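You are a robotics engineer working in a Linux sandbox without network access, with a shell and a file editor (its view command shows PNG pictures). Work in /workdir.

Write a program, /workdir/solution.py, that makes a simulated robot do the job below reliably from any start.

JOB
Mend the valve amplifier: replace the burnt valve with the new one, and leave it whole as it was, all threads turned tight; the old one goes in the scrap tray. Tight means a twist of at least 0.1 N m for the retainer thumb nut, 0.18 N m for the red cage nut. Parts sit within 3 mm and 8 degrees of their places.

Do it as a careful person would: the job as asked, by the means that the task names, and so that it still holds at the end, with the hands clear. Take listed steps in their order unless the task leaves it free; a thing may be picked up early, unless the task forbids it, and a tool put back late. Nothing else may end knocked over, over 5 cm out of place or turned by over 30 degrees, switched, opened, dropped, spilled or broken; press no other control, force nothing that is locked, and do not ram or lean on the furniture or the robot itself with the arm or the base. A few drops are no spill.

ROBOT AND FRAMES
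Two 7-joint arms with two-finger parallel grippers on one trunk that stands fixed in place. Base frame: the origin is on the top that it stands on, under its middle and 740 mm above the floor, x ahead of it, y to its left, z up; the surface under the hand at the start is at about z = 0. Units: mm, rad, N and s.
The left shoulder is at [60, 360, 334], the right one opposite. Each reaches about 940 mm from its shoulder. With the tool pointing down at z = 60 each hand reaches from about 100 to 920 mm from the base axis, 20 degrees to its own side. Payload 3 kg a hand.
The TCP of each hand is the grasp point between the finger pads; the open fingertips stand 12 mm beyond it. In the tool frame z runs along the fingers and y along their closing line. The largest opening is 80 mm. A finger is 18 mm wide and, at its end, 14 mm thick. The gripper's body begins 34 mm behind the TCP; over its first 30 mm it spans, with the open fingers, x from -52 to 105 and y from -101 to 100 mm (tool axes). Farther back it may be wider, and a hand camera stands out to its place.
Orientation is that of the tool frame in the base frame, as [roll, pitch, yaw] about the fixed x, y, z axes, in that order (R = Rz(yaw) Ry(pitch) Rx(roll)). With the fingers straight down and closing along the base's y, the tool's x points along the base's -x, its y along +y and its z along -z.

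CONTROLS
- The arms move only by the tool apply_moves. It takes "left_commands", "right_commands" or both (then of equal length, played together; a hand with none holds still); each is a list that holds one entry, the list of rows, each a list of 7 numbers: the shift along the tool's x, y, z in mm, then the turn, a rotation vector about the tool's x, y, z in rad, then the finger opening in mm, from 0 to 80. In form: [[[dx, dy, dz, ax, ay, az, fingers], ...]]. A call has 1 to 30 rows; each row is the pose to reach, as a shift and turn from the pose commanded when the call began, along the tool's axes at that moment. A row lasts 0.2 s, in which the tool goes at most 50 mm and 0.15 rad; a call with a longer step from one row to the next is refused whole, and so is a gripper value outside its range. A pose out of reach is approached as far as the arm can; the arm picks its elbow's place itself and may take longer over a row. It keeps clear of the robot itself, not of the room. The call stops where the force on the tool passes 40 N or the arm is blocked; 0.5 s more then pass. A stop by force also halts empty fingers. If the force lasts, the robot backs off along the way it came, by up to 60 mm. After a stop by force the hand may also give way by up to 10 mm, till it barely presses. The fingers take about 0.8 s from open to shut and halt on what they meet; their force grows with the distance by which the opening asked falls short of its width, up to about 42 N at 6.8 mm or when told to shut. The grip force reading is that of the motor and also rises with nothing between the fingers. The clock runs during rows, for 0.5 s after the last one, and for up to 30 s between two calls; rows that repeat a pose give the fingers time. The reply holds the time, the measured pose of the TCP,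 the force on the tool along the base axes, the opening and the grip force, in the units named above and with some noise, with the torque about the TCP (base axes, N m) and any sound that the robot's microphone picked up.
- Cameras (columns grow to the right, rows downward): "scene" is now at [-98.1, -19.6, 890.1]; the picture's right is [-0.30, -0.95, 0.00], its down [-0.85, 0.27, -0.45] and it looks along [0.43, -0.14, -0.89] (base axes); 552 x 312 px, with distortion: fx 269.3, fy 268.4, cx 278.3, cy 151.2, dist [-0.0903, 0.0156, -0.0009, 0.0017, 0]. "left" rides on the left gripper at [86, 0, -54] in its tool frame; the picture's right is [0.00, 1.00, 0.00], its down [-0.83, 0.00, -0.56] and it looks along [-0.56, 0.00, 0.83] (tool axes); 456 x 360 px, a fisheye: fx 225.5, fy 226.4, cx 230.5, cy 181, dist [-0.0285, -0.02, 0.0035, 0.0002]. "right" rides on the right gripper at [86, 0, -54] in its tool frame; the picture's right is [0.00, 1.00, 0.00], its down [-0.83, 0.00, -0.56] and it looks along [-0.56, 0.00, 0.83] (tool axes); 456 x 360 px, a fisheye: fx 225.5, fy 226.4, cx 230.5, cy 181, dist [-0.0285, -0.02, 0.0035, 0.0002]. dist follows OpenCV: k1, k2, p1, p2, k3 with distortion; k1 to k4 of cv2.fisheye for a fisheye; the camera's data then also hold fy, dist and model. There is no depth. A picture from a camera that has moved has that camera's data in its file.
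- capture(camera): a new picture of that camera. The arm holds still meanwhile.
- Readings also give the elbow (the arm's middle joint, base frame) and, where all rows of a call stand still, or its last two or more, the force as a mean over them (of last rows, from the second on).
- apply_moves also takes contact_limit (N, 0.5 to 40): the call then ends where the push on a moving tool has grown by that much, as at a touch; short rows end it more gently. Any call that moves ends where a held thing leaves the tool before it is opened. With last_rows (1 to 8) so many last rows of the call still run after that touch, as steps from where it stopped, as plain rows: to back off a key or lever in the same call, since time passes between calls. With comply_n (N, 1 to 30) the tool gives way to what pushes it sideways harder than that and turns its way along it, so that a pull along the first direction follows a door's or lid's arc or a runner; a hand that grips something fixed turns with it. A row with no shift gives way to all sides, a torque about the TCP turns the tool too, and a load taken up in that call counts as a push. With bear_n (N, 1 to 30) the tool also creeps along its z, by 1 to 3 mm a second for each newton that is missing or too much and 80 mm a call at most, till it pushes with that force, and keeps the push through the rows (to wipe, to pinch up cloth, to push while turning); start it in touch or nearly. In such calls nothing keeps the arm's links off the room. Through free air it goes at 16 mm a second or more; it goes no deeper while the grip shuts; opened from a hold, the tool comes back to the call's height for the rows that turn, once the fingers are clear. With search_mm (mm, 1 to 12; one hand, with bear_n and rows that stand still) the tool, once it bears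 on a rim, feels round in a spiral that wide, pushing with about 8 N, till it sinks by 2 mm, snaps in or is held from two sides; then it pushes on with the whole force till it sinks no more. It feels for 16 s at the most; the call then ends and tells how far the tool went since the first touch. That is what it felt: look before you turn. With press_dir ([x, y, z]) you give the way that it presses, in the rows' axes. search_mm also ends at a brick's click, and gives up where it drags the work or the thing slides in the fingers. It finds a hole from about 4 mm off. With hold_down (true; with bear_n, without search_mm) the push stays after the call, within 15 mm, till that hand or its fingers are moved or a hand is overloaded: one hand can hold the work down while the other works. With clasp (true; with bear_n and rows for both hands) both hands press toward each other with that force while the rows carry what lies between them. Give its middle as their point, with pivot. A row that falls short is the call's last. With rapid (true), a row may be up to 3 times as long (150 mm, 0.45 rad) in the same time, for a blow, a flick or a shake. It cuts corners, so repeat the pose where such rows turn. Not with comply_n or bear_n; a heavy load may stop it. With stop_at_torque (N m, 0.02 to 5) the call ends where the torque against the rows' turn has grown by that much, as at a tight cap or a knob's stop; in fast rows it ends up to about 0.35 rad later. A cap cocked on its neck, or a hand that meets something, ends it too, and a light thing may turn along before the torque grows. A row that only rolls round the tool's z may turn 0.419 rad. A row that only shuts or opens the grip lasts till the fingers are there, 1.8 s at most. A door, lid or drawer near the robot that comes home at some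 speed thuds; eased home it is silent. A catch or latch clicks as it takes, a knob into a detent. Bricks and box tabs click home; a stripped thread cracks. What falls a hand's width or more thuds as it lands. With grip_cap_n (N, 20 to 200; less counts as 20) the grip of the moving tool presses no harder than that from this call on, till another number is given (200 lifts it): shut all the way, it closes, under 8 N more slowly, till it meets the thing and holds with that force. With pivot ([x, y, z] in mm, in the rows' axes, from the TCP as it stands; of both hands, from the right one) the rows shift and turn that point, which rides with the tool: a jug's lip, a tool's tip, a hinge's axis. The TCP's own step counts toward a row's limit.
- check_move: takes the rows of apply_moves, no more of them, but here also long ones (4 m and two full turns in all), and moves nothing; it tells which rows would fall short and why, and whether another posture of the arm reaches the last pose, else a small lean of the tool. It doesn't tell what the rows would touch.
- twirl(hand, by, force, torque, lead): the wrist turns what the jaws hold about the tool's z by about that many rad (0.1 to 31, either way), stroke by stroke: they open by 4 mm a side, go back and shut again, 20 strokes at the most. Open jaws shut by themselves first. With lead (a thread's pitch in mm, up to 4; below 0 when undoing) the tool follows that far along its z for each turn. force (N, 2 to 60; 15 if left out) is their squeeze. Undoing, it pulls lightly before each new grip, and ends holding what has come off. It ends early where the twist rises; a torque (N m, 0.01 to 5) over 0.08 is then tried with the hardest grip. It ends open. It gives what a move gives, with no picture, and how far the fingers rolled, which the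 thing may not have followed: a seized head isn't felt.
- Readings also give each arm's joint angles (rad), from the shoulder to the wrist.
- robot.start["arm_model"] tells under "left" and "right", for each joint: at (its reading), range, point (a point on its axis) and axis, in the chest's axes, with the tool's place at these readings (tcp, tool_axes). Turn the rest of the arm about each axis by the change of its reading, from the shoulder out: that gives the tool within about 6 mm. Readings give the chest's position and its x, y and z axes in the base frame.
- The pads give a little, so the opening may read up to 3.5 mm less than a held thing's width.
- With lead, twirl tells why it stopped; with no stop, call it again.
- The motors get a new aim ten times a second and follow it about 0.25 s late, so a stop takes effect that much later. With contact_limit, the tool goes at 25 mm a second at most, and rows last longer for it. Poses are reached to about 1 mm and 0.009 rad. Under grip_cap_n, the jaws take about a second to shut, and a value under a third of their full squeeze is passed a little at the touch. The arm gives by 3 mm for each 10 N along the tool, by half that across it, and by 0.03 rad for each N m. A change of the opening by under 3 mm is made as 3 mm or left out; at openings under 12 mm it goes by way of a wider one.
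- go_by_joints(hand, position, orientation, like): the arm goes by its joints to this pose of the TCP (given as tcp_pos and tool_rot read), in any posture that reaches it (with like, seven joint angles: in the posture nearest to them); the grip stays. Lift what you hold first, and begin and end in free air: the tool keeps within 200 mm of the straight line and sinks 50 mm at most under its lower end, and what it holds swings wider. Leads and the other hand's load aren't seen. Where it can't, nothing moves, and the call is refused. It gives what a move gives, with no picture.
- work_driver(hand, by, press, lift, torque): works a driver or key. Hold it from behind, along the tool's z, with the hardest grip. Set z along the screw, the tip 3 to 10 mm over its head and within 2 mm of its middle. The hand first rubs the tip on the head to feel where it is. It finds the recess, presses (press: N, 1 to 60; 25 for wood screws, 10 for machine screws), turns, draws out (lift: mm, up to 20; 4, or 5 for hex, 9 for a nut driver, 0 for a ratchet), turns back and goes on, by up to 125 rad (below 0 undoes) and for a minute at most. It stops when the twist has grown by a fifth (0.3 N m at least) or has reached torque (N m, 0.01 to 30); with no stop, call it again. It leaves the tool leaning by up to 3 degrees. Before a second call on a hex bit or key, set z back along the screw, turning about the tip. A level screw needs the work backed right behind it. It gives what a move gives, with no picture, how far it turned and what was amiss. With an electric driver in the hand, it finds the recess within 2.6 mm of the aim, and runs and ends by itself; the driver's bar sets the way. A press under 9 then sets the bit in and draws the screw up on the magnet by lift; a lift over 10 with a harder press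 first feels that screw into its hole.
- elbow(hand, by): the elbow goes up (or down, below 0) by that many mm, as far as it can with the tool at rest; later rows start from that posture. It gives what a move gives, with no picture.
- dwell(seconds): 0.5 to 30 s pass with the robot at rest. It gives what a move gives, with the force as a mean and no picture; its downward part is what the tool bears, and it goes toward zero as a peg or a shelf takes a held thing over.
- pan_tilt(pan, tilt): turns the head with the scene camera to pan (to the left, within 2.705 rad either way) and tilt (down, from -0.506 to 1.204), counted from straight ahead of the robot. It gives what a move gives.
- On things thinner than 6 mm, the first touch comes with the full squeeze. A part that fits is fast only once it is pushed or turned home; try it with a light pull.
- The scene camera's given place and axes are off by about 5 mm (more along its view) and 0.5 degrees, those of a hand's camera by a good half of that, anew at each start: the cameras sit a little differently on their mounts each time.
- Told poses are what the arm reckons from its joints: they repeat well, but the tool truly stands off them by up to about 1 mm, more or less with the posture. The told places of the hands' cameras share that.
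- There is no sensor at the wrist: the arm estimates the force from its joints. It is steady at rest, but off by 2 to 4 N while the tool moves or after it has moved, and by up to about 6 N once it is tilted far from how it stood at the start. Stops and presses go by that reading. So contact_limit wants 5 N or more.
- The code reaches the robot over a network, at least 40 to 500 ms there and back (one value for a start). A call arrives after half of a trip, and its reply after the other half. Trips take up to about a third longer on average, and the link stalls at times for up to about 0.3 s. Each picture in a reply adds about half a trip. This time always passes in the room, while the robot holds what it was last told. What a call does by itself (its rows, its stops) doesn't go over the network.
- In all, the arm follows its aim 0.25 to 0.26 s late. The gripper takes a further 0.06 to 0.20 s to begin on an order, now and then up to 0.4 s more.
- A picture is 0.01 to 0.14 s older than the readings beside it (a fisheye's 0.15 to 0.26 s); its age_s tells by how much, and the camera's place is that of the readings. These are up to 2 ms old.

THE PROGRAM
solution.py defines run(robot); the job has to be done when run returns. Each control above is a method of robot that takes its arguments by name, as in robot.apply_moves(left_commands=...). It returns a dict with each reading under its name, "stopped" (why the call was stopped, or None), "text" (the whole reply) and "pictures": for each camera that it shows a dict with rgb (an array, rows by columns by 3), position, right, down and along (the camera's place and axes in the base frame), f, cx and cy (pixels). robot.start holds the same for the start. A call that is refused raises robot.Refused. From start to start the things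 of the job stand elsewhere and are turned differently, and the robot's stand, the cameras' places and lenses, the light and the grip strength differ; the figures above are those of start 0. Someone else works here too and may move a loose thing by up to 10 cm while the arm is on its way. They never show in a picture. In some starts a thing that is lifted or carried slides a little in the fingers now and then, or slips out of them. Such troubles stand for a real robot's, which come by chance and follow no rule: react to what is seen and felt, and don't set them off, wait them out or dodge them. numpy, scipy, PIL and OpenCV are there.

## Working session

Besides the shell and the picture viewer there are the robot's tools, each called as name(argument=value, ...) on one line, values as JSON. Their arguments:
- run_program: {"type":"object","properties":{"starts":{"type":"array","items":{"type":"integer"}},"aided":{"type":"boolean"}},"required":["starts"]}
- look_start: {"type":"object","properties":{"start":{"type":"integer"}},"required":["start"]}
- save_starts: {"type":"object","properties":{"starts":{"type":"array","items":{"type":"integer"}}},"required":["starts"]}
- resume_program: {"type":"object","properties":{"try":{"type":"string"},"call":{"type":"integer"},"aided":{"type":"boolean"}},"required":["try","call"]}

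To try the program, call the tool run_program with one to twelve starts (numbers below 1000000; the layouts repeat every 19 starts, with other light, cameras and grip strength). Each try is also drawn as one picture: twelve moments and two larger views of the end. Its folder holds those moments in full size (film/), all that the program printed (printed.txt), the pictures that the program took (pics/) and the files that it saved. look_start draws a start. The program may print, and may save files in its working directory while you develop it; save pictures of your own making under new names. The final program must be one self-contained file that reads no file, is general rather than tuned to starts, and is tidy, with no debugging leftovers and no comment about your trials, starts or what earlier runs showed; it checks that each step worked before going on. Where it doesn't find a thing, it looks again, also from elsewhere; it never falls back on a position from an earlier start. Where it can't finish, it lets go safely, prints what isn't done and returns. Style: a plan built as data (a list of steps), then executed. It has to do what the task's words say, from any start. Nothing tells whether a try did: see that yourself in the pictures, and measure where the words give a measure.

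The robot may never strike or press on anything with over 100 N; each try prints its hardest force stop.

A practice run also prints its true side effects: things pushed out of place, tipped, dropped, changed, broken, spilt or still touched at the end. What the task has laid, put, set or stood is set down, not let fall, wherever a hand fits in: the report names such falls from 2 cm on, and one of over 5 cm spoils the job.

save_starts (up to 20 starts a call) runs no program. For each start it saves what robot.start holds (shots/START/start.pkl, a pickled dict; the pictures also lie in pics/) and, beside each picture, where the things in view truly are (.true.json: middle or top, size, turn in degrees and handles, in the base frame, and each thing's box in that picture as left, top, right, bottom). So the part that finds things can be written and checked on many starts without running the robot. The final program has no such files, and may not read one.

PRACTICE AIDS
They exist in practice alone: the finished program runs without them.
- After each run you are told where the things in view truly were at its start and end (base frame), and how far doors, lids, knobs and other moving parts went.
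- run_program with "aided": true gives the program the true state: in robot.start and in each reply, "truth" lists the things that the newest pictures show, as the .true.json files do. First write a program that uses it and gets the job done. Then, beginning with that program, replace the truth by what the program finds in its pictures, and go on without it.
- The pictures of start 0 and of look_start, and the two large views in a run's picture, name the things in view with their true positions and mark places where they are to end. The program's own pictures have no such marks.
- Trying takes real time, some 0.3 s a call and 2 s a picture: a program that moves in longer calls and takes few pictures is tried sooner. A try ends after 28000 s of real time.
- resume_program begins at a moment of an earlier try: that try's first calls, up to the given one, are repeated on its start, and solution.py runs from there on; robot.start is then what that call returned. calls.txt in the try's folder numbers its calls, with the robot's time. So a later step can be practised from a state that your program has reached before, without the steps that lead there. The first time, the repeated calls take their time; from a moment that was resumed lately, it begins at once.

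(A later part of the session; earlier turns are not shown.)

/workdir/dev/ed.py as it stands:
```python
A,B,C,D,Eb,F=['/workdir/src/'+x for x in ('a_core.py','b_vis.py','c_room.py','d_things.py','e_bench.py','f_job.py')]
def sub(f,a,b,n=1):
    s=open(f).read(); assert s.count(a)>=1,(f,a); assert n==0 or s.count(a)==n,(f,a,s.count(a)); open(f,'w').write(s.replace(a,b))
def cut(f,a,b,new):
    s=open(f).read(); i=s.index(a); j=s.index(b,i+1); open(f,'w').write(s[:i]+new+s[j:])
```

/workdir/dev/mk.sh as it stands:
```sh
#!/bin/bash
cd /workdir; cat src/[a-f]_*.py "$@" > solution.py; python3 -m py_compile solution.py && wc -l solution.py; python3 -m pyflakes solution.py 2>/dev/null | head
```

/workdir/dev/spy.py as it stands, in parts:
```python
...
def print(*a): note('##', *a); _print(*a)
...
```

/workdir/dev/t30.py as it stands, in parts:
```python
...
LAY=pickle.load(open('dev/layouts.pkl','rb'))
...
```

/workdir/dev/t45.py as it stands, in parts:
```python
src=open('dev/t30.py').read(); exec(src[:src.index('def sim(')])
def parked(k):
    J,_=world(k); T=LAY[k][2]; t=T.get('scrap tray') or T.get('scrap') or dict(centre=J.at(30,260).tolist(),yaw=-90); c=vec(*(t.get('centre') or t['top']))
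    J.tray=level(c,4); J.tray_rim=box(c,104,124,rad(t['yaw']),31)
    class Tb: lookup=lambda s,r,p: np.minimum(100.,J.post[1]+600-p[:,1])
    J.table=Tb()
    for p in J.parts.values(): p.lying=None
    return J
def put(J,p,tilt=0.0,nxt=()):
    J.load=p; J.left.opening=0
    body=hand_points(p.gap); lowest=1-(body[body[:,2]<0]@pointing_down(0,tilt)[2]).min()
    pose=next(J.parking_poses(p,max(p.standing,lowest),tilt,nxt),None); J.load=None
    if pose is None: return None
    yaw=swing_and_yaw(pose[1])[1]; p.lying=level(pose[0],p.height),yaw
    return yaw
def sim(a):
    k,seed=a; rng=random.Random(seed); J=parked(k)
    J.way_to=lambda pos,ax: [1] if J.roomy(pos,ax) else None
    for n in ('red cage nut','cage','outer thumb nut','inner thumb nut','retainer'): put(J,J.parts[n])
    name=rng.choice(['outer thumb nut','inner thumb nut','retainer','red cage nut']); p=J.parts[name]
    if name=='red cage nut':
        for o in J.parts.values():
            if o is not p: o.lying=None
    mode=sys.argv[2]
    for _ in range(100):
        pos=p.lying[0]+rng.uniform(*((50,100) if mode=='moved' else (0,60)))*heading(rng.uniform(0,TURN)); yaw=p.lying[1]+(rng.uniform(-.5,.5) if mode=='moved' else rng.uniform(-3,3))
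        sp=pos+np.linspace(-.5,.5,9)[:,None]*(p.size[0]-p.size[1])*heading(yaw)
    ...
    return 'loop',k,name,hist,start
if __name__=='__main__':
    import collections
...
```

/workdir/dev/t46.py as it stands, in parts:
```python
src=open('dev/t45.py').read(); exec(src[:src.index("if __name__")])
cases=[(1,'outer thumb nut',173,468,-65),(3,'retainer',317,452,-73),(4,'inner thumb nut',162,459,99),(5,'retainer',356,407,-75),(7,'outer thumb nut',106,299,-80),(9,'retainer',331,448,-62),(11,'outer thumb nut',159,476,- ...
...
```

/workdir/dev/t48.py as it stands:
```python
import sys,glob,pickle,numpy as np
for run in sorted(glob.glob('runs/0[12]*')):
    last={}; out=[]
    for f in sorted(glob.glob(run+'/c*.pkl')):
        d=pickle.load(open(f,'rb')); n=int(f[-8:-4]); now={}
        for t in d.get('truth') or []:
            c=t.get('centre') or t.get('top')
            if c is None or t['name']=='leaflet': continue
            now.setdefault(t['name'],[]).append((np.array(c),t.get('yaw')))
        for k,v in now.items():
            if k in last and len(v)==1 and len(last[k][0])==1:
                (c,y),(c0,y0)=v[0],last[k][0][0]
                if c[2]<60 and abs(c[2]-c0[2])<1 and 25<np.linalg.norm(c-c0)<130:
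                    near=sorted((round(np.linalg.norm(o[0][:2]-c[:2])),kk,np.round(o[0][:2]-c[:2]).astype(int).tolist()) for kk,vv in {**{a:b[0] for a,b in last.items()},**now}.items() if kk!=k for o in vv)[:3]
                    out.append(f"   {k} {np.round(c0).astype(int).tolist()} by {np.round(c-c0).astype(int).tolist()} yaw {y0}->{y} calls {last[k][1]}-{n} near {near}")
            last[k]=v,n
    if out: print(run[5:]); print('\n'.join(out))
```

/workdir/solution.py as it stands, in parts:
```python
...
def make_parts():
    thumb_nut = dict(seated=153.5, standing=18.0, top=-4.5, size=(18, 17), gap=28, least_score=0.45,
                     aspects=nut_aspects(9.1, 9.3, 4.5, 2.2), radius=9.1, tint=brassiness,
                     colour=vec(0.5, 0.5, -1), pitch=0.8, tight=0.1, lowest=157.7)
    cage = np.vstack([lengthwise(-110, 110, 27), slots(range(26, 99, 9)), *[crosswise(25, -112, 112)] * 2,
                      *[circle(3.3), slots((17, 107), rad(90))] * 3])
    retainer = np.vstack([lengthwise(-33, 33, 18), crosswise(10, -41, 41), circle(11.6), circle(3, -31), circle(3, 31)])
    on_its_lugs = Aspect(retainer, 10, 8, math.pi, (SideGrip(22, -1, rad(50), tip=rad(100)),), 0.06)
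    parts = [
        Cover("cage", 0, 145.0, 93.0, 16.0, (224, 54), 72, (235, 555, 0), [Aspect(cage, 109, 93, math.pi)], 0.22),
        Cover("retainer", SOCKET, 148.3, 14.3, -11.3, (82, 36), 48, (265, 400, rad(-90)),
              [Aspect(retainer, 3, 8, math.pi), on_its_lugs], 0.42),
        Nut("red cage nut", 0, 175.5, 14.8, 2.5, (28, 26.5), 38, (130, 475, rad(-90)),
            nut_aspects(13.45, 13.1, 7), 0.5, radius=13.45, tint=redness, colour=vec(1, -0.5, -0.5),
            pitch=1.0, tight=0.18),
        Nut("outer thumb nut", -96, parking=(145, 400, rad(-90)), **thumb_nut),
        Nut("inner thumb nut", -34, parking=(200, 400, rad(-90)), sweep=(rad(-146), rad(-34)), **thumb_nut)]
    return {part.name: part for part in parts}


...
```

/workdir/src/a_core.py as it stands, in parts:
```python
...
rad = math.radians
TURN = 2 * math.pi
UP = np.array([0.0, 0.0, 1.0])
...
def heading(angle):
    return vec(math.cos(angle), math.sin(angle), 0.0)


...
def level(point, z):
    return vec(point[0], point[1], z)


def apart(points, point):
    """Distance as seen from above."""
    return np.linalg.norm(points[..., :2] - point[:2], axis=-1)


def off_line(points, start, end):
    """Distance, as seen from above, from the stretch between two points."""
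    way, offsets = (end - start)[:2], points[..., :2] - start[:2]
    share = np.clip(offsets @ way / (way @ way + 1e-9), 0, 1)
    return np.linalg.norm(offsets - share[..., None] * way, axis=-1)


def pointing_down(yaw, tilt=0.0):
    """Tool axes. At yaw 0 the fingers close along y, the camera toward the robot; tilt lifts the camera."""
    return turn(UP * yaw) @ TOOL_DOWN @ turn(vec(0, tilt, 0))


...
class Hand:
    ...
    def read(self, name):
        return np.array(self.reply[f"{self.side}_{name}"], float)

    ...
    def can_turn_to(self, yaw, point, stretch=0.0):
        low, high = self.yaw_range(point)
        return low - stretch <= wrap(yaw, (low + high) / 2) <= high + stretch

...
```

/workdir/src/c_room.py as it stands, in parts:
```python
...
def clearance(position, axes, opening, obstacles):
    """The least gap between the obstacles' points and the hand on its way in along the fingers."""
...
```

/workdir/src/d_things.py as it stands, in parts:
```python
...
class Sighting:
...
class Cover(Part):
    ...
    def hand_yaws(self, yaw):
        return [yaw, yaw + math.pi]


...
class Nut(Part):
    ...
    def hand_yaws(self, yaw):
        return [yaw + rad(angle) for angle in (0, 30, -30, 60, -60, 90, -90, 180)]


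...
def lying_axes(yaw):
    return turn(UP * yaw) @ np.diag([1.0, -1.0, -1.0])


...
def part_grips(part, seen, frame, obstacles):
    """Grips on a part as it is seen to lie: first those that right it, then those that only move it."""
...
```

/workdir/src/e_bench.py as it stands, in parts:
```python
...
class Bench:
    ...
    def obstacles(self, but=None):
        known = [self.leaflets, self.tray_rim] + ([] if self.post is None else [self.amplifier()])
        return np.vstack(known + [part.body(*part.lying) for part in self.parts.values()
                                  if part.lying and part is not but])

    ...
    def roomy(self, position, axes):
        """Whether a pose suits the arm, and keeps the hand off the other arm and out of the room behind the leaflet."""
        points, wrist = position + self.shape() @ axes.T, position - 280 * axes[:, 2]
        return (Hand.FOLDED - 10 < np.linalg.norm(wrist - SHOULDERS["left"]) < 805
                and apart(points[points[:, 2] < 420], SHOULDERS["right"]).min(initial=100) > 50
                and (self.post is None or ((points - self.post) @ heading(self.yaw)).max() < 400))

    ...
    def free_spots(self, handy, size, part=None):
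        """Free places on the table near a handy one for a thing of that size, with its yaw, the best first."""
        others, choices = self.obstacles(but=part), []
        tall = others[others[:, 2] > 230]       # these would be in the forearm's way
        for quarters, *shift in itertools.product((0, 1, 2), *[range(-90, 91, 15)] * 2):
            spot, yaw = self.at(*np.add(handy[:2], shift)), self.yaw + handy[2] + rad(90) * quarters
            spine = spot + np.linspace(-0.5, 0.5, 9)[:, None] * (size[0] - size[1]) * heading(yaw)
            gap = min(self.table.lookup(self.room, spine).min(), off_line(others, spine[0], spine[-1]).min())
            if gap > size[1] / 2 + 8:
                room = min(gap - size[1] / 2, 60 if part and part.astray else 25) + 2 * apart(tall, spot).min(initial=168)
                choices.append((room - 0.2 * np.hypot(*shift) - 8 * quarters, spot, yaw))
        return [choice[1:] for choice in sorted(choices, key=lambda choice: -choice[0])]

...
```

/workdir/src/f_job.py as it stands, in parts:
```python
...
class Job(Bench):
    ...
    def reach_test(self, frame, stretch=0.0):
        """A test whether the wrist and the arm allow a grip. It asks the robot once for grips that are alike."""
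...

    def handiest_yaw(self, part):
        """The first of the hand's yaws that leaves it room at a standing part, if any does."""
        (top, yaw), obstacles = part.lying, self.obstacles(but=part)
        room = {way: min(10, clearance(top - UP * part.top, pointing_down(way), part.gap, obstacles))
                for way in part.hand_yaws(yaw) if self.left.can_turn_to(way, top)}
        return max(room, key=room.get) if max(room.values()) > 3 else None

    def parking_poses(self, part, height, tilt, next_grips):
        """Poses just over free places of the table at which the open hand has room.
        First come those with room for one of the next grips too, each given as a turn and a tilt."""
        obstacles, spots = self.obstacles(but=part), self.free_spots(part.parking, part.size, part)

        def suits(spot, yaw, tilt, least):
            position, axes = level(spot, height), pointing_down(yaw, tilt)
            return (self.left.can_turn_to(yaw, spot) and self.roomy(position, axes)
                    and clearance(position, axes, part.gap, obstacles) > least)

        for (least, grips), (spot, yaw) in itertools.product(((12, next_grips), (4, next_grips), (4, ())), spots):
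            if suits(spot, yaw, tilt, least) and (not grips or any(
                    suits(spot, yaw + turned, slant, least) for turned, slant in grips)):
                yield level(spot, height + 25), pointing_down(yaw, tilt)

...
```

```bash
cd /workdir && sed -i "s#'/c\*.pkl'#'/c[0-9][0-9][0-9][0-9].pkl'#" dev/t48.py && python3 dev/t48.py | cut -c1-230
```

```text
013_start0
   new valve [383, -320, 15] by [-31, -53, 0] yaw -158.0->-97.0 calls 99-114 near [(91, 'red bar magnet', [69, -60]), (112, 'brass base plate', [-4, -112]), (114, 'cover board', [-21, -112])]
   valve amplifier tone knob [253, -85, 32] by [87, -57, 0] yaw None->None calls 99-114 near [(57, 'valve amplifier volume knob', [53, 20]), (62, 'retainer thumb nut', [-17, -60]), (85, 'burnt valve', [-46, -71])]
   valve holding block [316, -295, 11] by [-78, -48, 0] yaw -90.0->-68.0 calls 99-114 near [(118, 'new valve', [114, -30]), (122, 'retainer thumb nut', [27, 119]), (140, 'valve retainer', [55, 129])]
014_start12
   new valve [226, -14, 15] by [-37, 27, 0] yaw -8.0->-9.0 calls 269-284 near [(64, 'valve amplifier tone knob', [64, 2]), (87, 'valve amplifier volume knob', [64, 59]), (159, 'valve amplifier', [159, -3])]
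014_start9
   new valve [374, -184, 15] by [3, -45, 0] yaw 168.0->168.0 calls 270-286 near [(70, 'valve holding block', [-61, 34]), (113, 'red bar magnet', [44, -104]), (159, 'brass base plate', [-29, -156])]
017_start28
   new valve [374, -185, 15] by [3, -44, 0] yaw 168.0->168.0 calls 283-295 near [(70, 'valve holding block', [-61, 34]), (113, 'red bar magnet', [44, -104]), (159, 'brass base plate', [-29, -156])]
017_start31
   new valve [226, -14, 15] by [-44, 10, 0] yaw -8.0->-8.0 calls 299-312 near [(73, 'valve amplifier tone knob', [71, 19]), (104, 'valve amplifier volume knob', [71, 76]), (167, 'valve amplifier', [166, 14])]
018_start20
   new valve [226, -117, 15] by [29, -32, 0] yaw 110.0->112.0 calls 294-307 near [(89, 'valve holding block', [-41, 79]), (138, 'cover board', [26, -136]), (143, 'brass base plate', [43, -136])]
   retainer thumb nut [459, 467, 7] by [-78, -26, 0] yaw -69.0->-71.0 calls 474-477 near [(127, 'scrap', [-116, -52]), (127, 'scrap tray', [-116, -52]), (139, 'burnt valve', [-128, -54])]
018_start26
   new valve [419, -240, 15] by [21, -40, 0] yaw 8.0->8.0 calls 340-352 near [(94, 'valve holding block', [-87, 35]), (124, 'red bar magnet', [-69, -103]), (210, 'brass base plate', [-142, -155])]
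018_start27
   new valve [213, -118, 15] by [-11, -39, 0] yaw 102.0->103.0 calls 318-332 near [(87, 'valve holding block', [-5, 87]), (184, 'pickup cover', [46, -178]), (220, 'cover board', [129, -178])]
019_start26
   valve retainer [518, 348, 5] by [-22, -18, 0] yaw -90.0->-89.0 calls 284-295 near [(47, 'retainer thumb nut', [-44, 16]), (99, 'retainer thumb nut', [-98, 17]), (156, 'red cage nut', [-113, 107])]
020_start27
   new valve [213, -118, 15] by [4, -42, 0] yaw 102.0->-90.0 calls 325-339 near [(94, 'valve holding block', [-21, 92]), (178, 'pickup cover', [31, -175]), (209, 'cover board', [114, -175])]
   valve retainer [572, 446, 5] by [60, -44, 0] yaw -90.0->-91.0 calls 409-412 near [(133, 'retainer thumb nut', [-126, 43]), (187, 'retainer thumb nut', [-181, 48]), (216, 'valve cage', [-80, 201])]
   valve retainer [632, 402, 5] by [-59, 44, 0] yaw -91.0->-90.0 calls 498-521 near [(67, 'retainer thumb nut', [-67, -1]), (122, 'retainer thumb nut', [-122, 4]), (158, 'valve cage', [-21, 157])]
020_start30
   new valve [339, -276, 15] by [25, -7, 0] yaw 12.0->12.0 calls 411-427 near [(94, 'valve holding block', [-91, 23]), (100, 'red bar magnet', [7, -100]), (166, 'brass base plate', [-66, -152])]
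020_start32
   new valve [143, 58, 15] by [-40, 19, 0] yaw -84.0->-85.0 calls 457-477 near [(98, 'valve holding block', [64, -74]), (107, 'valve amplifier tone knob', [100, 37]), (137, 'valve amplifier volume knob', [100, 94])]
022_start23
   retainer thumb nut [502, 348, 7] by [-5, 63, 0] yaw -68.0->-68.0 calls 658-662 near [(74, 'red cage nut', [-68, 28]), (100, 'valve cage', [38, 93]), (247, 'scrap', [-138, -205])]
022_start26
   new valve [414, -234, 15] by [22, -31, 0] yaw 7.0->7.0 calls 343-366 near [(85, 'valve holding block', [-83, 20]), (135, 'red bar magnet', [-65, -118]), (219, 'brass base plate', [-138, -170])]
022_start27
   new valve [212, -118, 15] by [-15, -44, 0] yaw 103.0->102.0 calls 322-337 near [(93, 'valve holding block', [-1, 93]), (180, 'pickup cover', [51, -173]), (219, 'cover board', [134, -173])]
022_start28
   new valve [388, -178, 15] by [20, -41, 0] yaw 167.0->166.0 calls 331-346 near [(95, 'valve holding block', [-92, 24]), (115, 'red bar magnet', [13, -114]), (177, 'brass base plate', [-60, -166])]
022_start31
   new valve [226, -14, 15] by [-44, 10, 0] yaw -8.0->-8.0 calls 536-550 near [(73, 'valve amplifier tone knob', [70, 19]), (104, 'valve amplifier volume knob', [71, 76]), (167, 'valve amplifier', [166, 14])]
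022_start32
   new valve [143, 58, 15] by [-18, 21, 0] yaw -84.0->-86.0 calls 343-364 near [(86, 'valve amplifier tone knob', [78, 36]), (87, 'valve holding block', [42, -76]), (121, 'valve amplifier volume knob', [78, 93])]
024_start26
   new valve [414, -234, 15] by [19, -28, 0] yaw 7.0->6.0 calls 328-352 near [(82, 'valve holding block', [-80, 17]), (136, 'red bar magnet', [-62, -121]), (219, 'brass base plate', [-135, -173])]
024_start28
   new valve [381, -192, 15] by [14, -25, 0] yaw 170.0->169.0 calls 328-342 near [(82, 'valve holding block', [-79, 22]), (119, 'red bar magnet', [26, -116]), (174, 'brass base plate', [-47, -168])]
024_start34
   valve retainer [569, 383, 5] by [6, 60, 0] yaw -90.0->-91.0 calls 373-376 near [(84, 'retainer thumb nut', [-70, -47]), (116, 'valve cage', [-40, 109]), (136, 'retainer thumb nut', [-128, -47])]
026_start37
   new valve [187, -248, 15] by [-41, 14, 0] yaw -11.0->-11.0 calls 29-64 near [(95, 'valve holding block', [92, -24]), (207, 'valve amplifier tone knob', [57, 199]), (208, 'pickup cover', [52, -201])]
028_start26
   red cage nut [385, 425, 9] by [-30, -19, 0] yaw -100.0->-104.0 calls 85-106 near [(61, 'retainer thumb nut', [42, -44]), (116, 'retainer thumb nut', [99, -60]), (164, 'valve cage', [133, 96])]
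   red cage nut [355, 406, 9] by [30, 0, 0] yaw -104.0->-105.0 calls 121-137 near [(46, 'retainer thumb nut', [12, -44]), (91, 'retainer thumb nut', [69, -60]), (146, 'valve cage', [106, 100])]
   valve retainer [520, 346, 5] by [-15, 40, 0] yaw -90.0->-119.0 calls 208-223 near [(50, 'retainer thumb nut', [-50, 5]), (111, 'retainer thumb nut', [-108, -24]), (121, 'valve cage', [-14, 120])]
029_start26
   valve retainer [522, 420, 5] by [-1, -74, 0] yaw -88.0->180.0 calls 277-292 near [(110, 'retainer thumb nut', [-110, -3]), (111, 'red cage nut', [-111, 0]), (153, 'retainer thumb nut', [-137, -68])]
```

```bash
cd /workdir && cat > dev/t49.py <<'EOF'
src=open('dev/t45.py').read(); exec(src[:src.index("def sim(")])
ORDER=['retainer','outer thumb nut','inner thumb nut','cage','red cage nut']
def sim(a):
    k,spots=a; J=parked(k); J.way_to=lambda pos,ax: [1] if J.roomy(pos,ax) else None; out=[]
    for n,s in zip(ORDER,spots): J.parts[n].parking=(*s[:2],rad(s[2]))
    for n in ('red cage nut','cage','outer thumb nut','inner thumb nut','retainer'):
        if put(J,J.parts[n]) is None: return [(k,n,'nopark',0)]
    where={n:np.round(J.parts[n].lying[0]-J.post)[:2].astype(int).tolist() for n in ORDER}
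    for n in ORDER:
        p=J.parts[n]; home,yaw=p.lying; obs=J.obstacles(but=p)
        for i,ang in enumerate(np.arange(0,TURN,TURN/12)):
            pos=home+(65,90)[(i+k)%2]*heading(ang); sp=pos+np.linspace(-.5,.5,9)[:,None]*(p.size[0]-p.size[1])*heading(yaw)
            if off_line(obs,sp[0],sp[-1]).min()<p.size[1]/2+22 or (sp-J.post)[:,1].max()+p.size[1]/2>600 or (sp-J.post)[:,0].max()+p.size[1]/2>410: continue
            p.lying=pos,yaw; way=J.handiest_yaw(p); rel=np.round(pos-J.post)[:2].astype(int).tolist()
            if way is not None: out.append((k,n,'ok' if J.roomy(level(pos,p.standing),pointing_down(way)) else 'unroomy',rel)); continue
            asp=p.aspects[0]; seen=Sighting(1,level(pos,asp.height),yaw,asp); frame=level(pos,asp.middle),lying_axes(yaw)
            g=next(filter(J.reach_test(frame,rad(20)),part_grips(p,seen,frame,obs)),None)
            out.append((k,n,'anew' if g else 'FAIL',rel))
        p.lying=None
    return out+[(k,'where','',where)]
if __name__=='__main__':
    import collections
    for spots in eval(sys.argv[1]):
        with Pool(2) as P: out=sum(P.map(sim,[(k,spots) for k in sorted(LAY)]),[])
        print(spots)
        for n in ORDER: print('  ',n,dict(collections.Counter(o[2] for o in out if o[1]==n)),[(o[0],*o[3]) for o in out if o[1]==n and o[2]=='FAIL'][:12],'U',[(o[0],*o[3]) for o in out if o[1]==n and o[2]=='unroomy'][:8])
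        if len(sys.argv)>2:
            for o in out:
                if o[1]=='where': print(o[0],list(o[3].values()))
EOF
time python3 dev/t49.py "[[(265,400,-90),(145,400,-90),(200,400,-90),(235,555,0),(130,475,-90)]]" v
```

```text
Traceback (most recent call last):
  File "/workdir/dev/t49.py", line 1, in <module>
    src=open('dev/t45.py').read(); exec(src[:src.index("def sim(")])
                                   ~~~~^^^^^^^^^^^^^^^^^^^^^^^^^^^^^
  File "<string>", line 1
    src=open('dev/t30.py').read(); exec(src[:src.index('
                                                       ^
SyntaxError: unterminated string literal (detected at line 1)

real	0m0.042s
user	0m0.028s
sys	0m0.013s
```

```bash
cd /workdir && sed -i '1s/.*/src=open("dev\/t45.py").read(); exec(src[:src.index("\\ndef sim(")])/' dev/t49.py && time python3 dev/t49.py "[[(265,400,-90),(145,400,-90),(200,400,-90),(235,555,0),(130,475,-90)]]" v
```

```text
[(265, 400, -90), (145, 400, -90), (200, 400, -90), (235, 555, 0), (130, 475, -90)]
   retainer {'unroomy': 54, 'ok': 43, 'anew': 3, 'FAIL': 3} [(13, 280, 385), (13, 246, 418), (17, 321, 398)] U [(0, 330, 385), (0, 343, 430), (0, 343, 340), (1, 355, 385), (1, 321, 418), (1, 310, 307), (1, 321, 352), (3, 355, 385)]
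   outer thumb nut {'ok': 80, 'unroomy': 31, 'anew': 9} [] U [(0, 67, 430), (1, 55, 385), (2, 52, 430), (2, 65, 385), (2, 52, 340), (3, 55, 385), (4, 67, 430), (5, 89, 418)]
   inner thumb nut {'ok': 167, 'anew': 21, 'unroomy': 11, 'FAIL': 1} [(18, 278, 475)] U [(2, 32, 385), (2, 45, 340), (5, 110, 385), (7, 110, 385), (11, 95, 415), (13, 65, 430), (13, 110, 352), (14, 122, 430)]
   cage {'ok': 55} [] U []
   red cage nut {'ok': 181, 'unroomy': 47} [] U [(0, 52, 520), (0, 65, 475), (0, 52, 430), (1, 85, 397), (2, 52, 430), (3, 40, 475), (3, 74, 442), (4, 52, 520)]
0 [[265, 385], [145, 385], [200, 385], [235, 540], [130, 475]]
1 [[265, 385], [145, 385], [200, 385], [235, 540], [130, 475]]
2 [[175, 430], [130, 385], [110, 340], [235, 540], [130, 475]]
3 [[265, 385], [145, 385], [200, 385], [235, 540], [130, 475]]
4 [[265, 415], [145, 385], [200, 400], [235, 540], [130, 475]]
5 [[265, 385], [145, 385], [200, 385], [235, 540], [130, 475]]
6 [[265, 385], [145, 385], [200, 385], [235, 540], [130, 475]]
7 [[265, 415], [145, 385], [200, 385], [235, 540], [130, 475]]
8 [[265, 385], [145, 385], [200, 385], [235, 540], [130, 475]]
9 [[265, 385], [145, 385], [200, 385], [235, 540], [130, 475]]
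10 [[265, 385], [145, 385], [200, 385], [235, 540], [130, 475]]
11 [[265, 445], [130, 385], [185, 415], [235, 540], [130, 475]]
12 [[265, 385], [145, 385], [200, 385], [235, 540], [130, 475]]
13 [[190, 385], [115, 385], [155, 430], [235, 540], [130, 475]]
14 [[265, 385], [145, 385], [200, 385], [235, 540], [130, 475]]
15 [[265, 385], [145, 385], [200, 385], [235, 540], [130, 475]]
16 [[265, 385], [145, 385], [200, 385], [235, 540], [130, 475]]
17 [[265, 430], [130, 385], [200, 430], [235, 540], [130, 475]]
18 [[265, 430], [130, 385], [200, 430], [235, 540], [130, 475]]
real	0m16.381s
user	0m23.835s
sys	0m7.269s
```

```bash
cd /workdir && python3 - <<'EOF'
exec(open('dev/ed.py').read())
cut(F,'    def handiest_yaw(self, part):','    def parking_poses(','''    def handiest_yaw(self, part):
        """The first of the hand's yaws that leaves it room at a standing part, if any does."""
        (top, yaw), obstacles = part.lying, self.obstacles(but=part)
        position = top - UP * part.top
        room = {way: min(10, clearance(position, pointing_down(way), part.gap, obstacles))
                for way in part.hand_yaws(yaw)
                if self.left.can_turn_to(way, top) and self.roomy(position, pointing_down(way))}
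        return max(room, key=room.get) if max(room.values(), default=0) > 3 else None

''')
sub(Eb,'heading(self.yaw)).max() < 400))','heading(self.yaw)).max() < 412))')
EOF
time python3 dev/t49.py "[[(265,400,-90),(145,400,-90),(200,400,-90),(235,555,0),(130,475,-90)],[(215,400,-90),(150,400,-90),(280,400,-90),(235,555,0),(140,475,-90)],[(215,400,-90),(280,400,-90),(150,400,-90),(235,555,0),(140,475,-90)],[(235,400,-90),(165,370,-90),(165,430,-90),(235,555,0),(130,480,-90)],[(235,400,-90),(165,380,-90),(175,450,-90),(235,555,0),(290,460,-90)]]"
```

```text
[(265, 400, -90), (145, 400, -90), (200, 400, -90), (235, 555, 0), (130, 475, -90)]
   retainer {'FAIL': 49, 'ok': 43, 'anew': 11} [(0, 330, 385), (0, 343, 430), (0, 343, 340), (1, 355, 385), (1, 321, 418), (1, 321, 352), (3, 355, 385), (3, 321, 418), (3, 321, 352), (4, 330, 415), (4, 343, 370), (5, 355, 385)] U []
   outer thumb nut {'ok': 80, 'anew': 40} [] U []
   inner thumb nut {'ok': 167, 'anew': 33} [] U []
   cage {'ok': 55} [] U []
   red cage nut {'ok': 181, 'anew': 47} [] U []
[(215, 400, -90), (150, 400, -90), (280, 400, -90), (235, 555, 0), (140, 475, -90)]
   retainer {'ok': 35, 'anew': 2} [] U []
   outer thumb nut {'ok': 109, 'anew': 42} [] U []
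   inner thumb nut {'anew': 64, 'FAIL': 17, 'ok': 125} [(0, 358, 430), (1, 325, 463), (4, 358, 460), (4, 312, 471), (6, 358, 430), (8, 358, 430), (10, 358, 430), (11, 370, 445), (11, 336, 478), (12, 358, 430), (13, 235, 352), (14, 358, 430)] U []
   cage {'ok': 46} [] U []
   red cage nut {'ok': 194, 'anew': 34} [] U []
[(215, 400, -90), (280, 400, -90), (150, 400, -90), (235, 555, 0), (140, 475, -90)]
   retainer {'ok': 38, 'anew': 2, 'FAIL': 1} [(7, 335, 415)] U []
   outer thumb nut {'anew': 62, 'FAIL': 17, 'ok': 121} [(0, 358, 430), (1, 325, 463), (4, 358, 460), (4, 312, 471), (6, 358, 430), (8, 358, 430), (10, 358, 430), (11, 370, 445), (11, 336, 478), (12, 358, 430), (13, 235, 352), (14, 358, 430)] U []
   inner thumb nut {'ok': 112, 'anew': 42} [] U []
   cage {'ok': 46} [] U []
   red cage nut {'ok': 194, 'anew': 34} [] U []
[(235, 400, -90), (165, 370, -90), (165, 430, -90), (235, 555, 0), (130, 480, -90)]
   retainer {'ok': 70, 'anew': 16, 'FAIL': 20} [(1, 325, 385), (3, 325, 385), (4, 313, 370), (5, 385, 385), (5, 351, 418), (5, 340, 307), (5, 351, 352), (7, 325, 415), (8, 313, 430), (9, 325, 385), (10, 313, 430), (11, 325, 430)] U []
   outer thumb nut {'ok': 115, 'anew': 28} [] U []
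   inner thumb nut {'ok': 98, 'anew': 75} [] U []
   cage {'ok': 28} [] U []
   red cage nut {'ok': 183, 'anew': 45} [] U []
[(235, 400, -90), (165, 380, -90), (175, 450, -90), (235, 555, 0), (290, 460, -90)]
   retainer {'FAIL': 48, 'ok': 40, 'anew': 7} [(0, 360, 370), (0, 373, 415), (0, 328, 314), (0, 373, 325), (1, 325, 385), (2, 223, 355), (3, 385, 385), (3, 351, 418), (3, 340, 307), (3, 351, 352), (4, 313, 370), (5, 385, 370)] U []
   outer thumb nut {'ok': 127, 'anew': 40} [] U []
   inner thumb nut {'ok': 143, 'anew': 38} [] U []
   cage {'ok': 35} [] U []
   red cage nut {'anew': 58, 'ok': 170} [] U []
real	1m55.828s
user	3m6.811s
sys	0m31.691s
```

```bash
cd /workdir && time python3 dev/t49.py "[[(205,385,-90),(143,385,-90),(267,385,-90),(235,555,0),(130,475,-90)],[(205,385,-90),(143,385,-90),(267,385,-90),(215,555,0),(130,475,-90)],[(205,385,-90),(143,385,-90),(143,440,-90),(235,555,0),(200,480,-90)]]" v | cut -c1-250
```

```text
[(205, 385, -90), (143, 385, -90), (267, 385, -90), (235, 555, 0), (130, 475, -90)]
   retainer {'ok': 37, 'anew': 1, 'FAIL': 3} [(2, 147, 269), (7, 340, 415), (13, 265, 385)] U []
   outer thumb nut {'ok': 102, 'anew': 44} [] U []
   inner thumb nut {'ok': 142, 'anew': 58, 'FAIL': 6} [(4, 345, 460), (13, 248, 478), (17, 357, 430), (17, 323, 462), (18, 332, 430), (18, 345, 475)] U []
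   cage {'ok': 55} [] U []
   red cage nut {'ok': 181, 'anew': 47} [] U []
0 [[205, 385], [143, 385], [267, 385], [235, 540], [130, 475]]
1 [[205, 385], [143, 385], [267, 385], [235, 540], [130, 475]]
2 [[115, 325], [143, 385], [192, 445], [235, 540], [130, 475]]
3 [[205, 385], [143, 385], [267, 385], [235, 540], [130, 475]]
4 [[205, 415], [143, 385], [267, 415], [235, 540], [130, 475]]
5 [[205, 385], [143, 385], [267, 385], [235, 540], [130, 475]]
6 [[205, 385], [143, 385], [267, 385], [235, 540], [130, 475]]
7 [[250, 415], [143, 385], [192, 385], [235, 540], [130, 475]]
8 [[205, 385], [143, 385], [267, 385], [235, 540], [130, 475]]
9 [[205, 385], [143, 385], [267, 385], [235, 540], [130, 475]]
10 [[205, 385], [143, 385], [267, 385], [235, 540], [130, 475]]
11 [[175, 430], [143, 385], [237, 430], [235, 540], [130, 475]]
12 [[205, 385], [143, 385], [267, 385], [235, 540], [130, 475]]
13 [[175, 385], [113, 385], [192, 445], [235, 540], [130, 475]]
14 [[205, 385], [143, 385], [267, 385], [235, 540], [130, 475]]
15 [[205, 385], [143, 385], [267, 385], [235, 540], [130, 475]]
16 [[205, 385], [143, 385], [267, 385], [235, 540], [130, 475]]
17 [[205, 430], [128, 385], [267, 430], [235, 540], [130, 475]]
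18 [[205, 430], [143, 400], [267, 430], [235, 540], [130, 475]]
[(205, 385, -90), (143, 385, -90), (267, 385, -90), (215, 555, 0), (130, 475, -90)]
   retainer {'ok': 37, 'anew': 1, 'FAIL': 3} [(2, 147, 269), (7, 340, 415), (13, 265, 385)] U []
   outer thumb nut {'ok': 102, 'anew': 44} [] U []
   inner thumb nut {'ok': 142, 'anew': 58, 'FAIL': 6} [(4, 345, 460), (11, 327, 430), (13, 248, 478), (17, 323, 462), (18, 332, 430), (18, 345, 475)] U []
   cage {'ok': 57} [] U []
   red cage nut {'ok': 181, 'anew': 47} [] U []
0 [[205, 385], [143, 385], [267, 385], [215, 540], [130, 475]]
1 [[205, 385], [143, 385], [267, 385], [215, 540], [130, 475]]
2 [[115, 325], [143, 385], [192, 445], [215, 540], [130, 475]]
3 [[205, 385], [143, 385], [267, 385], [215, 540], [130, 475]]
4 [[205, 415], [143, 385], [267, 415], [215, 540], [130, 475]]
5 [[205, 385], [143, 385], [267, 385], [215, 540], [130, 475]]
6 [[205, 385], [143, 385], [267, 385], [215, 540], [130, 475]]
7 [[250, 415], [143, 385], [192, 385], [215, 540], [130, 475]]
8 [[205, 385], [143, 385], [267, 385], [215, 540], [130, 475]]
9 [[205, 385], [143, 385], [267, 385], [215, 540], [130, 475]]
10 [[205, 385], [143, 385], [267, 385], [215, 540], [130, 475]]
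11 [[175, 430], [143, 385], [237, 430], [215, 540], [130, 475]]
12 [[205, 385], [143, 385], [267, 385], [215, 540], [130, 475]]
13 [[175, 385], [113, 385], [192, 445], [215, 540], [130, 475]]
14 [[205, 385], [143, 385], [267, 385], [215, 540], [130, 475]]
15 [[205, 385], [143, 385], [267, 385], [215, 540], [130, 475]]
16 [[205, 385], [143, 385], [267, 385], [215, 540], [130, 475]]
17 [[205, 430], [128, 385], [267, 430], [215, 540], [130, 475]]
18 [[205, 430], [143, 400], [267, 430], [215, 540], [130, 475]]
[(205, 385, -90), (143, 385, -90), (143, 440, -90), (235, 555, 0), (200, 480, -90)]
   retainer {'ok': 74, 'anew': 8, 'FAIL': 20} [(2, 147, 269), (5, 355, 385), (5, 321, 418), (5, 321, 352), (7, 355, 430), (7, 321, 462), (7, 321, 398), (11, 355, 445), (11, 321, 412), (13, 370, 460), (13, 325, 382), (13, 336, 428)] U []
   outer thumb nut {'ok': 99, 'anew': 42} [] U []
   inner thumb nut {'ok': 94, 'anew': 96} [] U []
   cage {'ok': 19} [] U []
   red cage nut {'ok': 224, 'anew': 4} [] U []
0 [[205, 385], [143, 385], [83, 440], [235, 555], [200, 480]]
1 [[205, 385], [143, 385], [83, 440], [235, 555], [200, 480]]
2 [[115, 325], [143, 385], [83, 440], [235, 555], [200, 480]]
3 [[205, 385], [143, 385], [83, 440], [235, 555], [200, 480]]
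4 [[205, 400], [143, 385], [83, 440], [235, 555], [200, 480]]
5 [[265, 385], [143, 385], [203, 395], [235, 555], [200, 480]]
6 [[205, 385], [143, 385], [83, 440], [235, 555], [200, 480]]
7 [[265, 430], [143, 385], [203, 395], [235, 555], [200, 480]]
8 [[205, 385], [143, 385], [83, 440], [235, 555], [200, 480]]
9 [[205, 385], [143, 385], [83, 440], [235, 555], [200, 480]]
10 [[205, 385], [143, 385], [83, 440], [235, 555], [200, 480]]
11 [[265, 445], [143, 385], [143, 440], [235, 555], [200, 480]]
12 [[205, 385], [143, 385], [83, 440], [235, 555], [200, 480]]
13 [[280, 460], [128, 400], [83, 440], [235, 555], [200, 480]]
14 [[265, 385], [143, 385], [203, 395], [235, 555], [200, 480]]
15 [[205, 385], [143, 385], [83, 440], [235, 555], [200, 480]]
16 [[205, 385], [143, 385], [83, 470], [235, 555], [200, 480]]
17 [[265, 430], [128, 385], [83, 440], [235, 555], [200, 480]]
18 [[265, 430], [143, 400], [143, 440], [235, 555], [200, 480]]
real	1m5.624s
user	1m47.256s
sys	0m16.931s
```

```bash
cd /workdir && python3 - <<'EOF'
exec(open('dev/ed.py').read())
sub(D,'(265, 400, rad(-90))','(205, 385, rad(-90))')
sub(D,'parking=(145, 400, rad(-90))','parking=(143, 385, rad(-90))')
sub(D,'parking=(200, 400, rad(-90))','parking=(267, 385, rad(-90))')
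EOF
dev/mk.sh; awk 'length>120{print FILENAME": "FNR": "$0}' src/*.py; python3 - <<'EOF'
import ast,re,collections
s=open('/workdir/solution.py').read(); t=ast.parse(s)
names=set()
for n in ast.walk(t):
    if isinstance(n,(ast.FunctionDef,ast.ClassDef)): names.add(n.name)
    if isinstance(n,ast.Name) and isinstance(n.ctx,ast.Store): names.add(n.id)
    if isinstance(n,ast.Attribute) and isinstance(n.ctx,ast.Store): names.add(n.attr)
    if isinstance(n,ast.arg): names.add(n.arg)
print([n for n in names if len(re.findall(r'\b'+n+r'\b',s))<2])
for f in ast.walk(t):
    if isinstance(f,ast.FunctionDef):
        used={n.id for n in ast.walk(f) if isinstance(n,ast.Name) and isinstance(n.ctx,ast.Load)}
        st={n.id for n in ast.walk(f) if isinstance(n,ast.Name) and isinstance(n.ctx,ast.Store)}|{a.arg for a in f.args.args}
        if st-used-{'_','self'}: print(f.name,st-used-{'_','self'})
EOF
cat dev/x7.py dev/x7a.py
```

```text
1844 solution.py
src/e_bench.py: 180:                 room = min(gap - size[1] / 2, 60 if part and part.astray else 25) + 2 * apart(tall, spot).min(initial=168)
[]
cues {'chart'}
sightings {'doubt'}
import random
TN={'retainer':'valve retainer','outer thumb nut':'retainer thumb nut','inner thumb nut':'retainer thumb nut','red cage nut':'red cage nut','cage':'valve cage'}
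def truth_of(self,part):
    r=self.robot.capture(camera='left')
    others=[o.lying[0] for o in self.parts.values() if o is not part and o.lying and o.size==part.size]
    T=[t for t in r.get('truth') or [] if t['name']==TN[part.name] and all(apart(vec(*t['centre']),o)>6 for o in others)]
    return [(_r(t['centre']),t['tilt'],round(t['yaw'])) for t in T]
def let_fall(self,rows,part):
    hand=self.left
    for r in rows[-3:]: r[6]=part.size[1]+14
    hand.carried_width=None; hand.play(rows); hand.fingers(0)
    raise Trouble('TEST drop')
def tip_drop(self,name,tilt,height):
    part=self.parts[name]; hand=self.left
    self.locate(part)
    if part.name in _DONE: return
    self.take(part); _DONE.add(part.name)
    axes=pointing_down(hand.yaw,rad(tilt))
    hand.go(level(hand.aim,height),axes)
    let_fall(self,[[0,0,0,0,0,0,0.] for _ in range(3)],part)
def way_drop(self,name,share):
    part=self.parts[name]; hand=self.left
    self.locate(part)
    if part.name in _DONE: return
    self.take(part); _DONE.add(part.name)
    goal=self.at(0,part.seat,part.seated); axes=pointing_down(self.yaw-rad(90))
    route=self.routes(level(goal,max(goal[2]+22,self.floor()(goal,axes))),axes)[0]
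    n=max(1,int(share*(len(route)-3)))
    route=route[:n+3]
    if len(route)>30: hand.follow(route[:-20]); route=route[-20:]
    let_fall(self,[hand.row_to(*p) for p in route],part)
_DONE=set(); _DEAD=set()
def trial(self,kind,name,*args):
    if name in _DEAD or not self.parts[name].lying: return
    _DONE.clear(); n0=self.robot.n
    note('TRIAL',kind.__name__,name,args)
    _LIMIT[0]=n0+230
    try: ok=_attempt(self,kind,name,*args)
    except Enough:
        ok=False; _LIMIT[0]=1e9; self.free_hands()
    _LIMIT[0]=1e9
    part=self.parts[name]
    if ok and part.lying: self.overlook(part.lying[0],260)
    print('RESULT',kind.__name__,name,args,ok,'calls',n0,self.robot.n,'believed',part.lying and _r(part.lying[0]),'true',truth_of(self,part))
    if not ok: _DEAD.add(name)
def resume(self,path):
    restore(self,path); self.right.swing_to(*self.RIGHT_REST)
class Enough(Exception): pass
_LIMIT=[1e9]; _view=Bench.view
def _limited(self):
    if self.robot.n>_LIMIT[0]: raise Enough()
    return _view(self)
Bench.view=_limited
PLAN[:]=[('resume',resume,'/workdir/runs/024_start26/s0257.pkl'),
 ('t',trial,tip_drop,'inner thumb nut',50,90),
 ('t',trial,tip_drop,'outer thumb nut',35,120),
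 ('t',trial,tip_drop,'retainer',50,90),
 ('t',trial,tip_drop,'red cage nut',50,90),
 ('end',Job.draw_back)]
```

```bash
cd /workdir && python3 - <<'EOF'
exec(open('dev/ed.py').read())
sub(Eb,'''                room = min(gap - size[1] / 2, 60 if part and part.astray else 25) + 2 * apart(tall, spot).min(initial=168)
''','''                room = min(gap - size[1] / 2, ample) + 2 * apart(tall, spot).min(initial=168)
''')
sub(Eb,'''        others, choices = self.obstacles(but=part), []
''','''        others, ample, choices = self.obstacles(but=part), 60 if part and part.astray else 25, []
''')
EOF
dev/mk.sh dev/spy.py
```

```text
1926 solution.py
```

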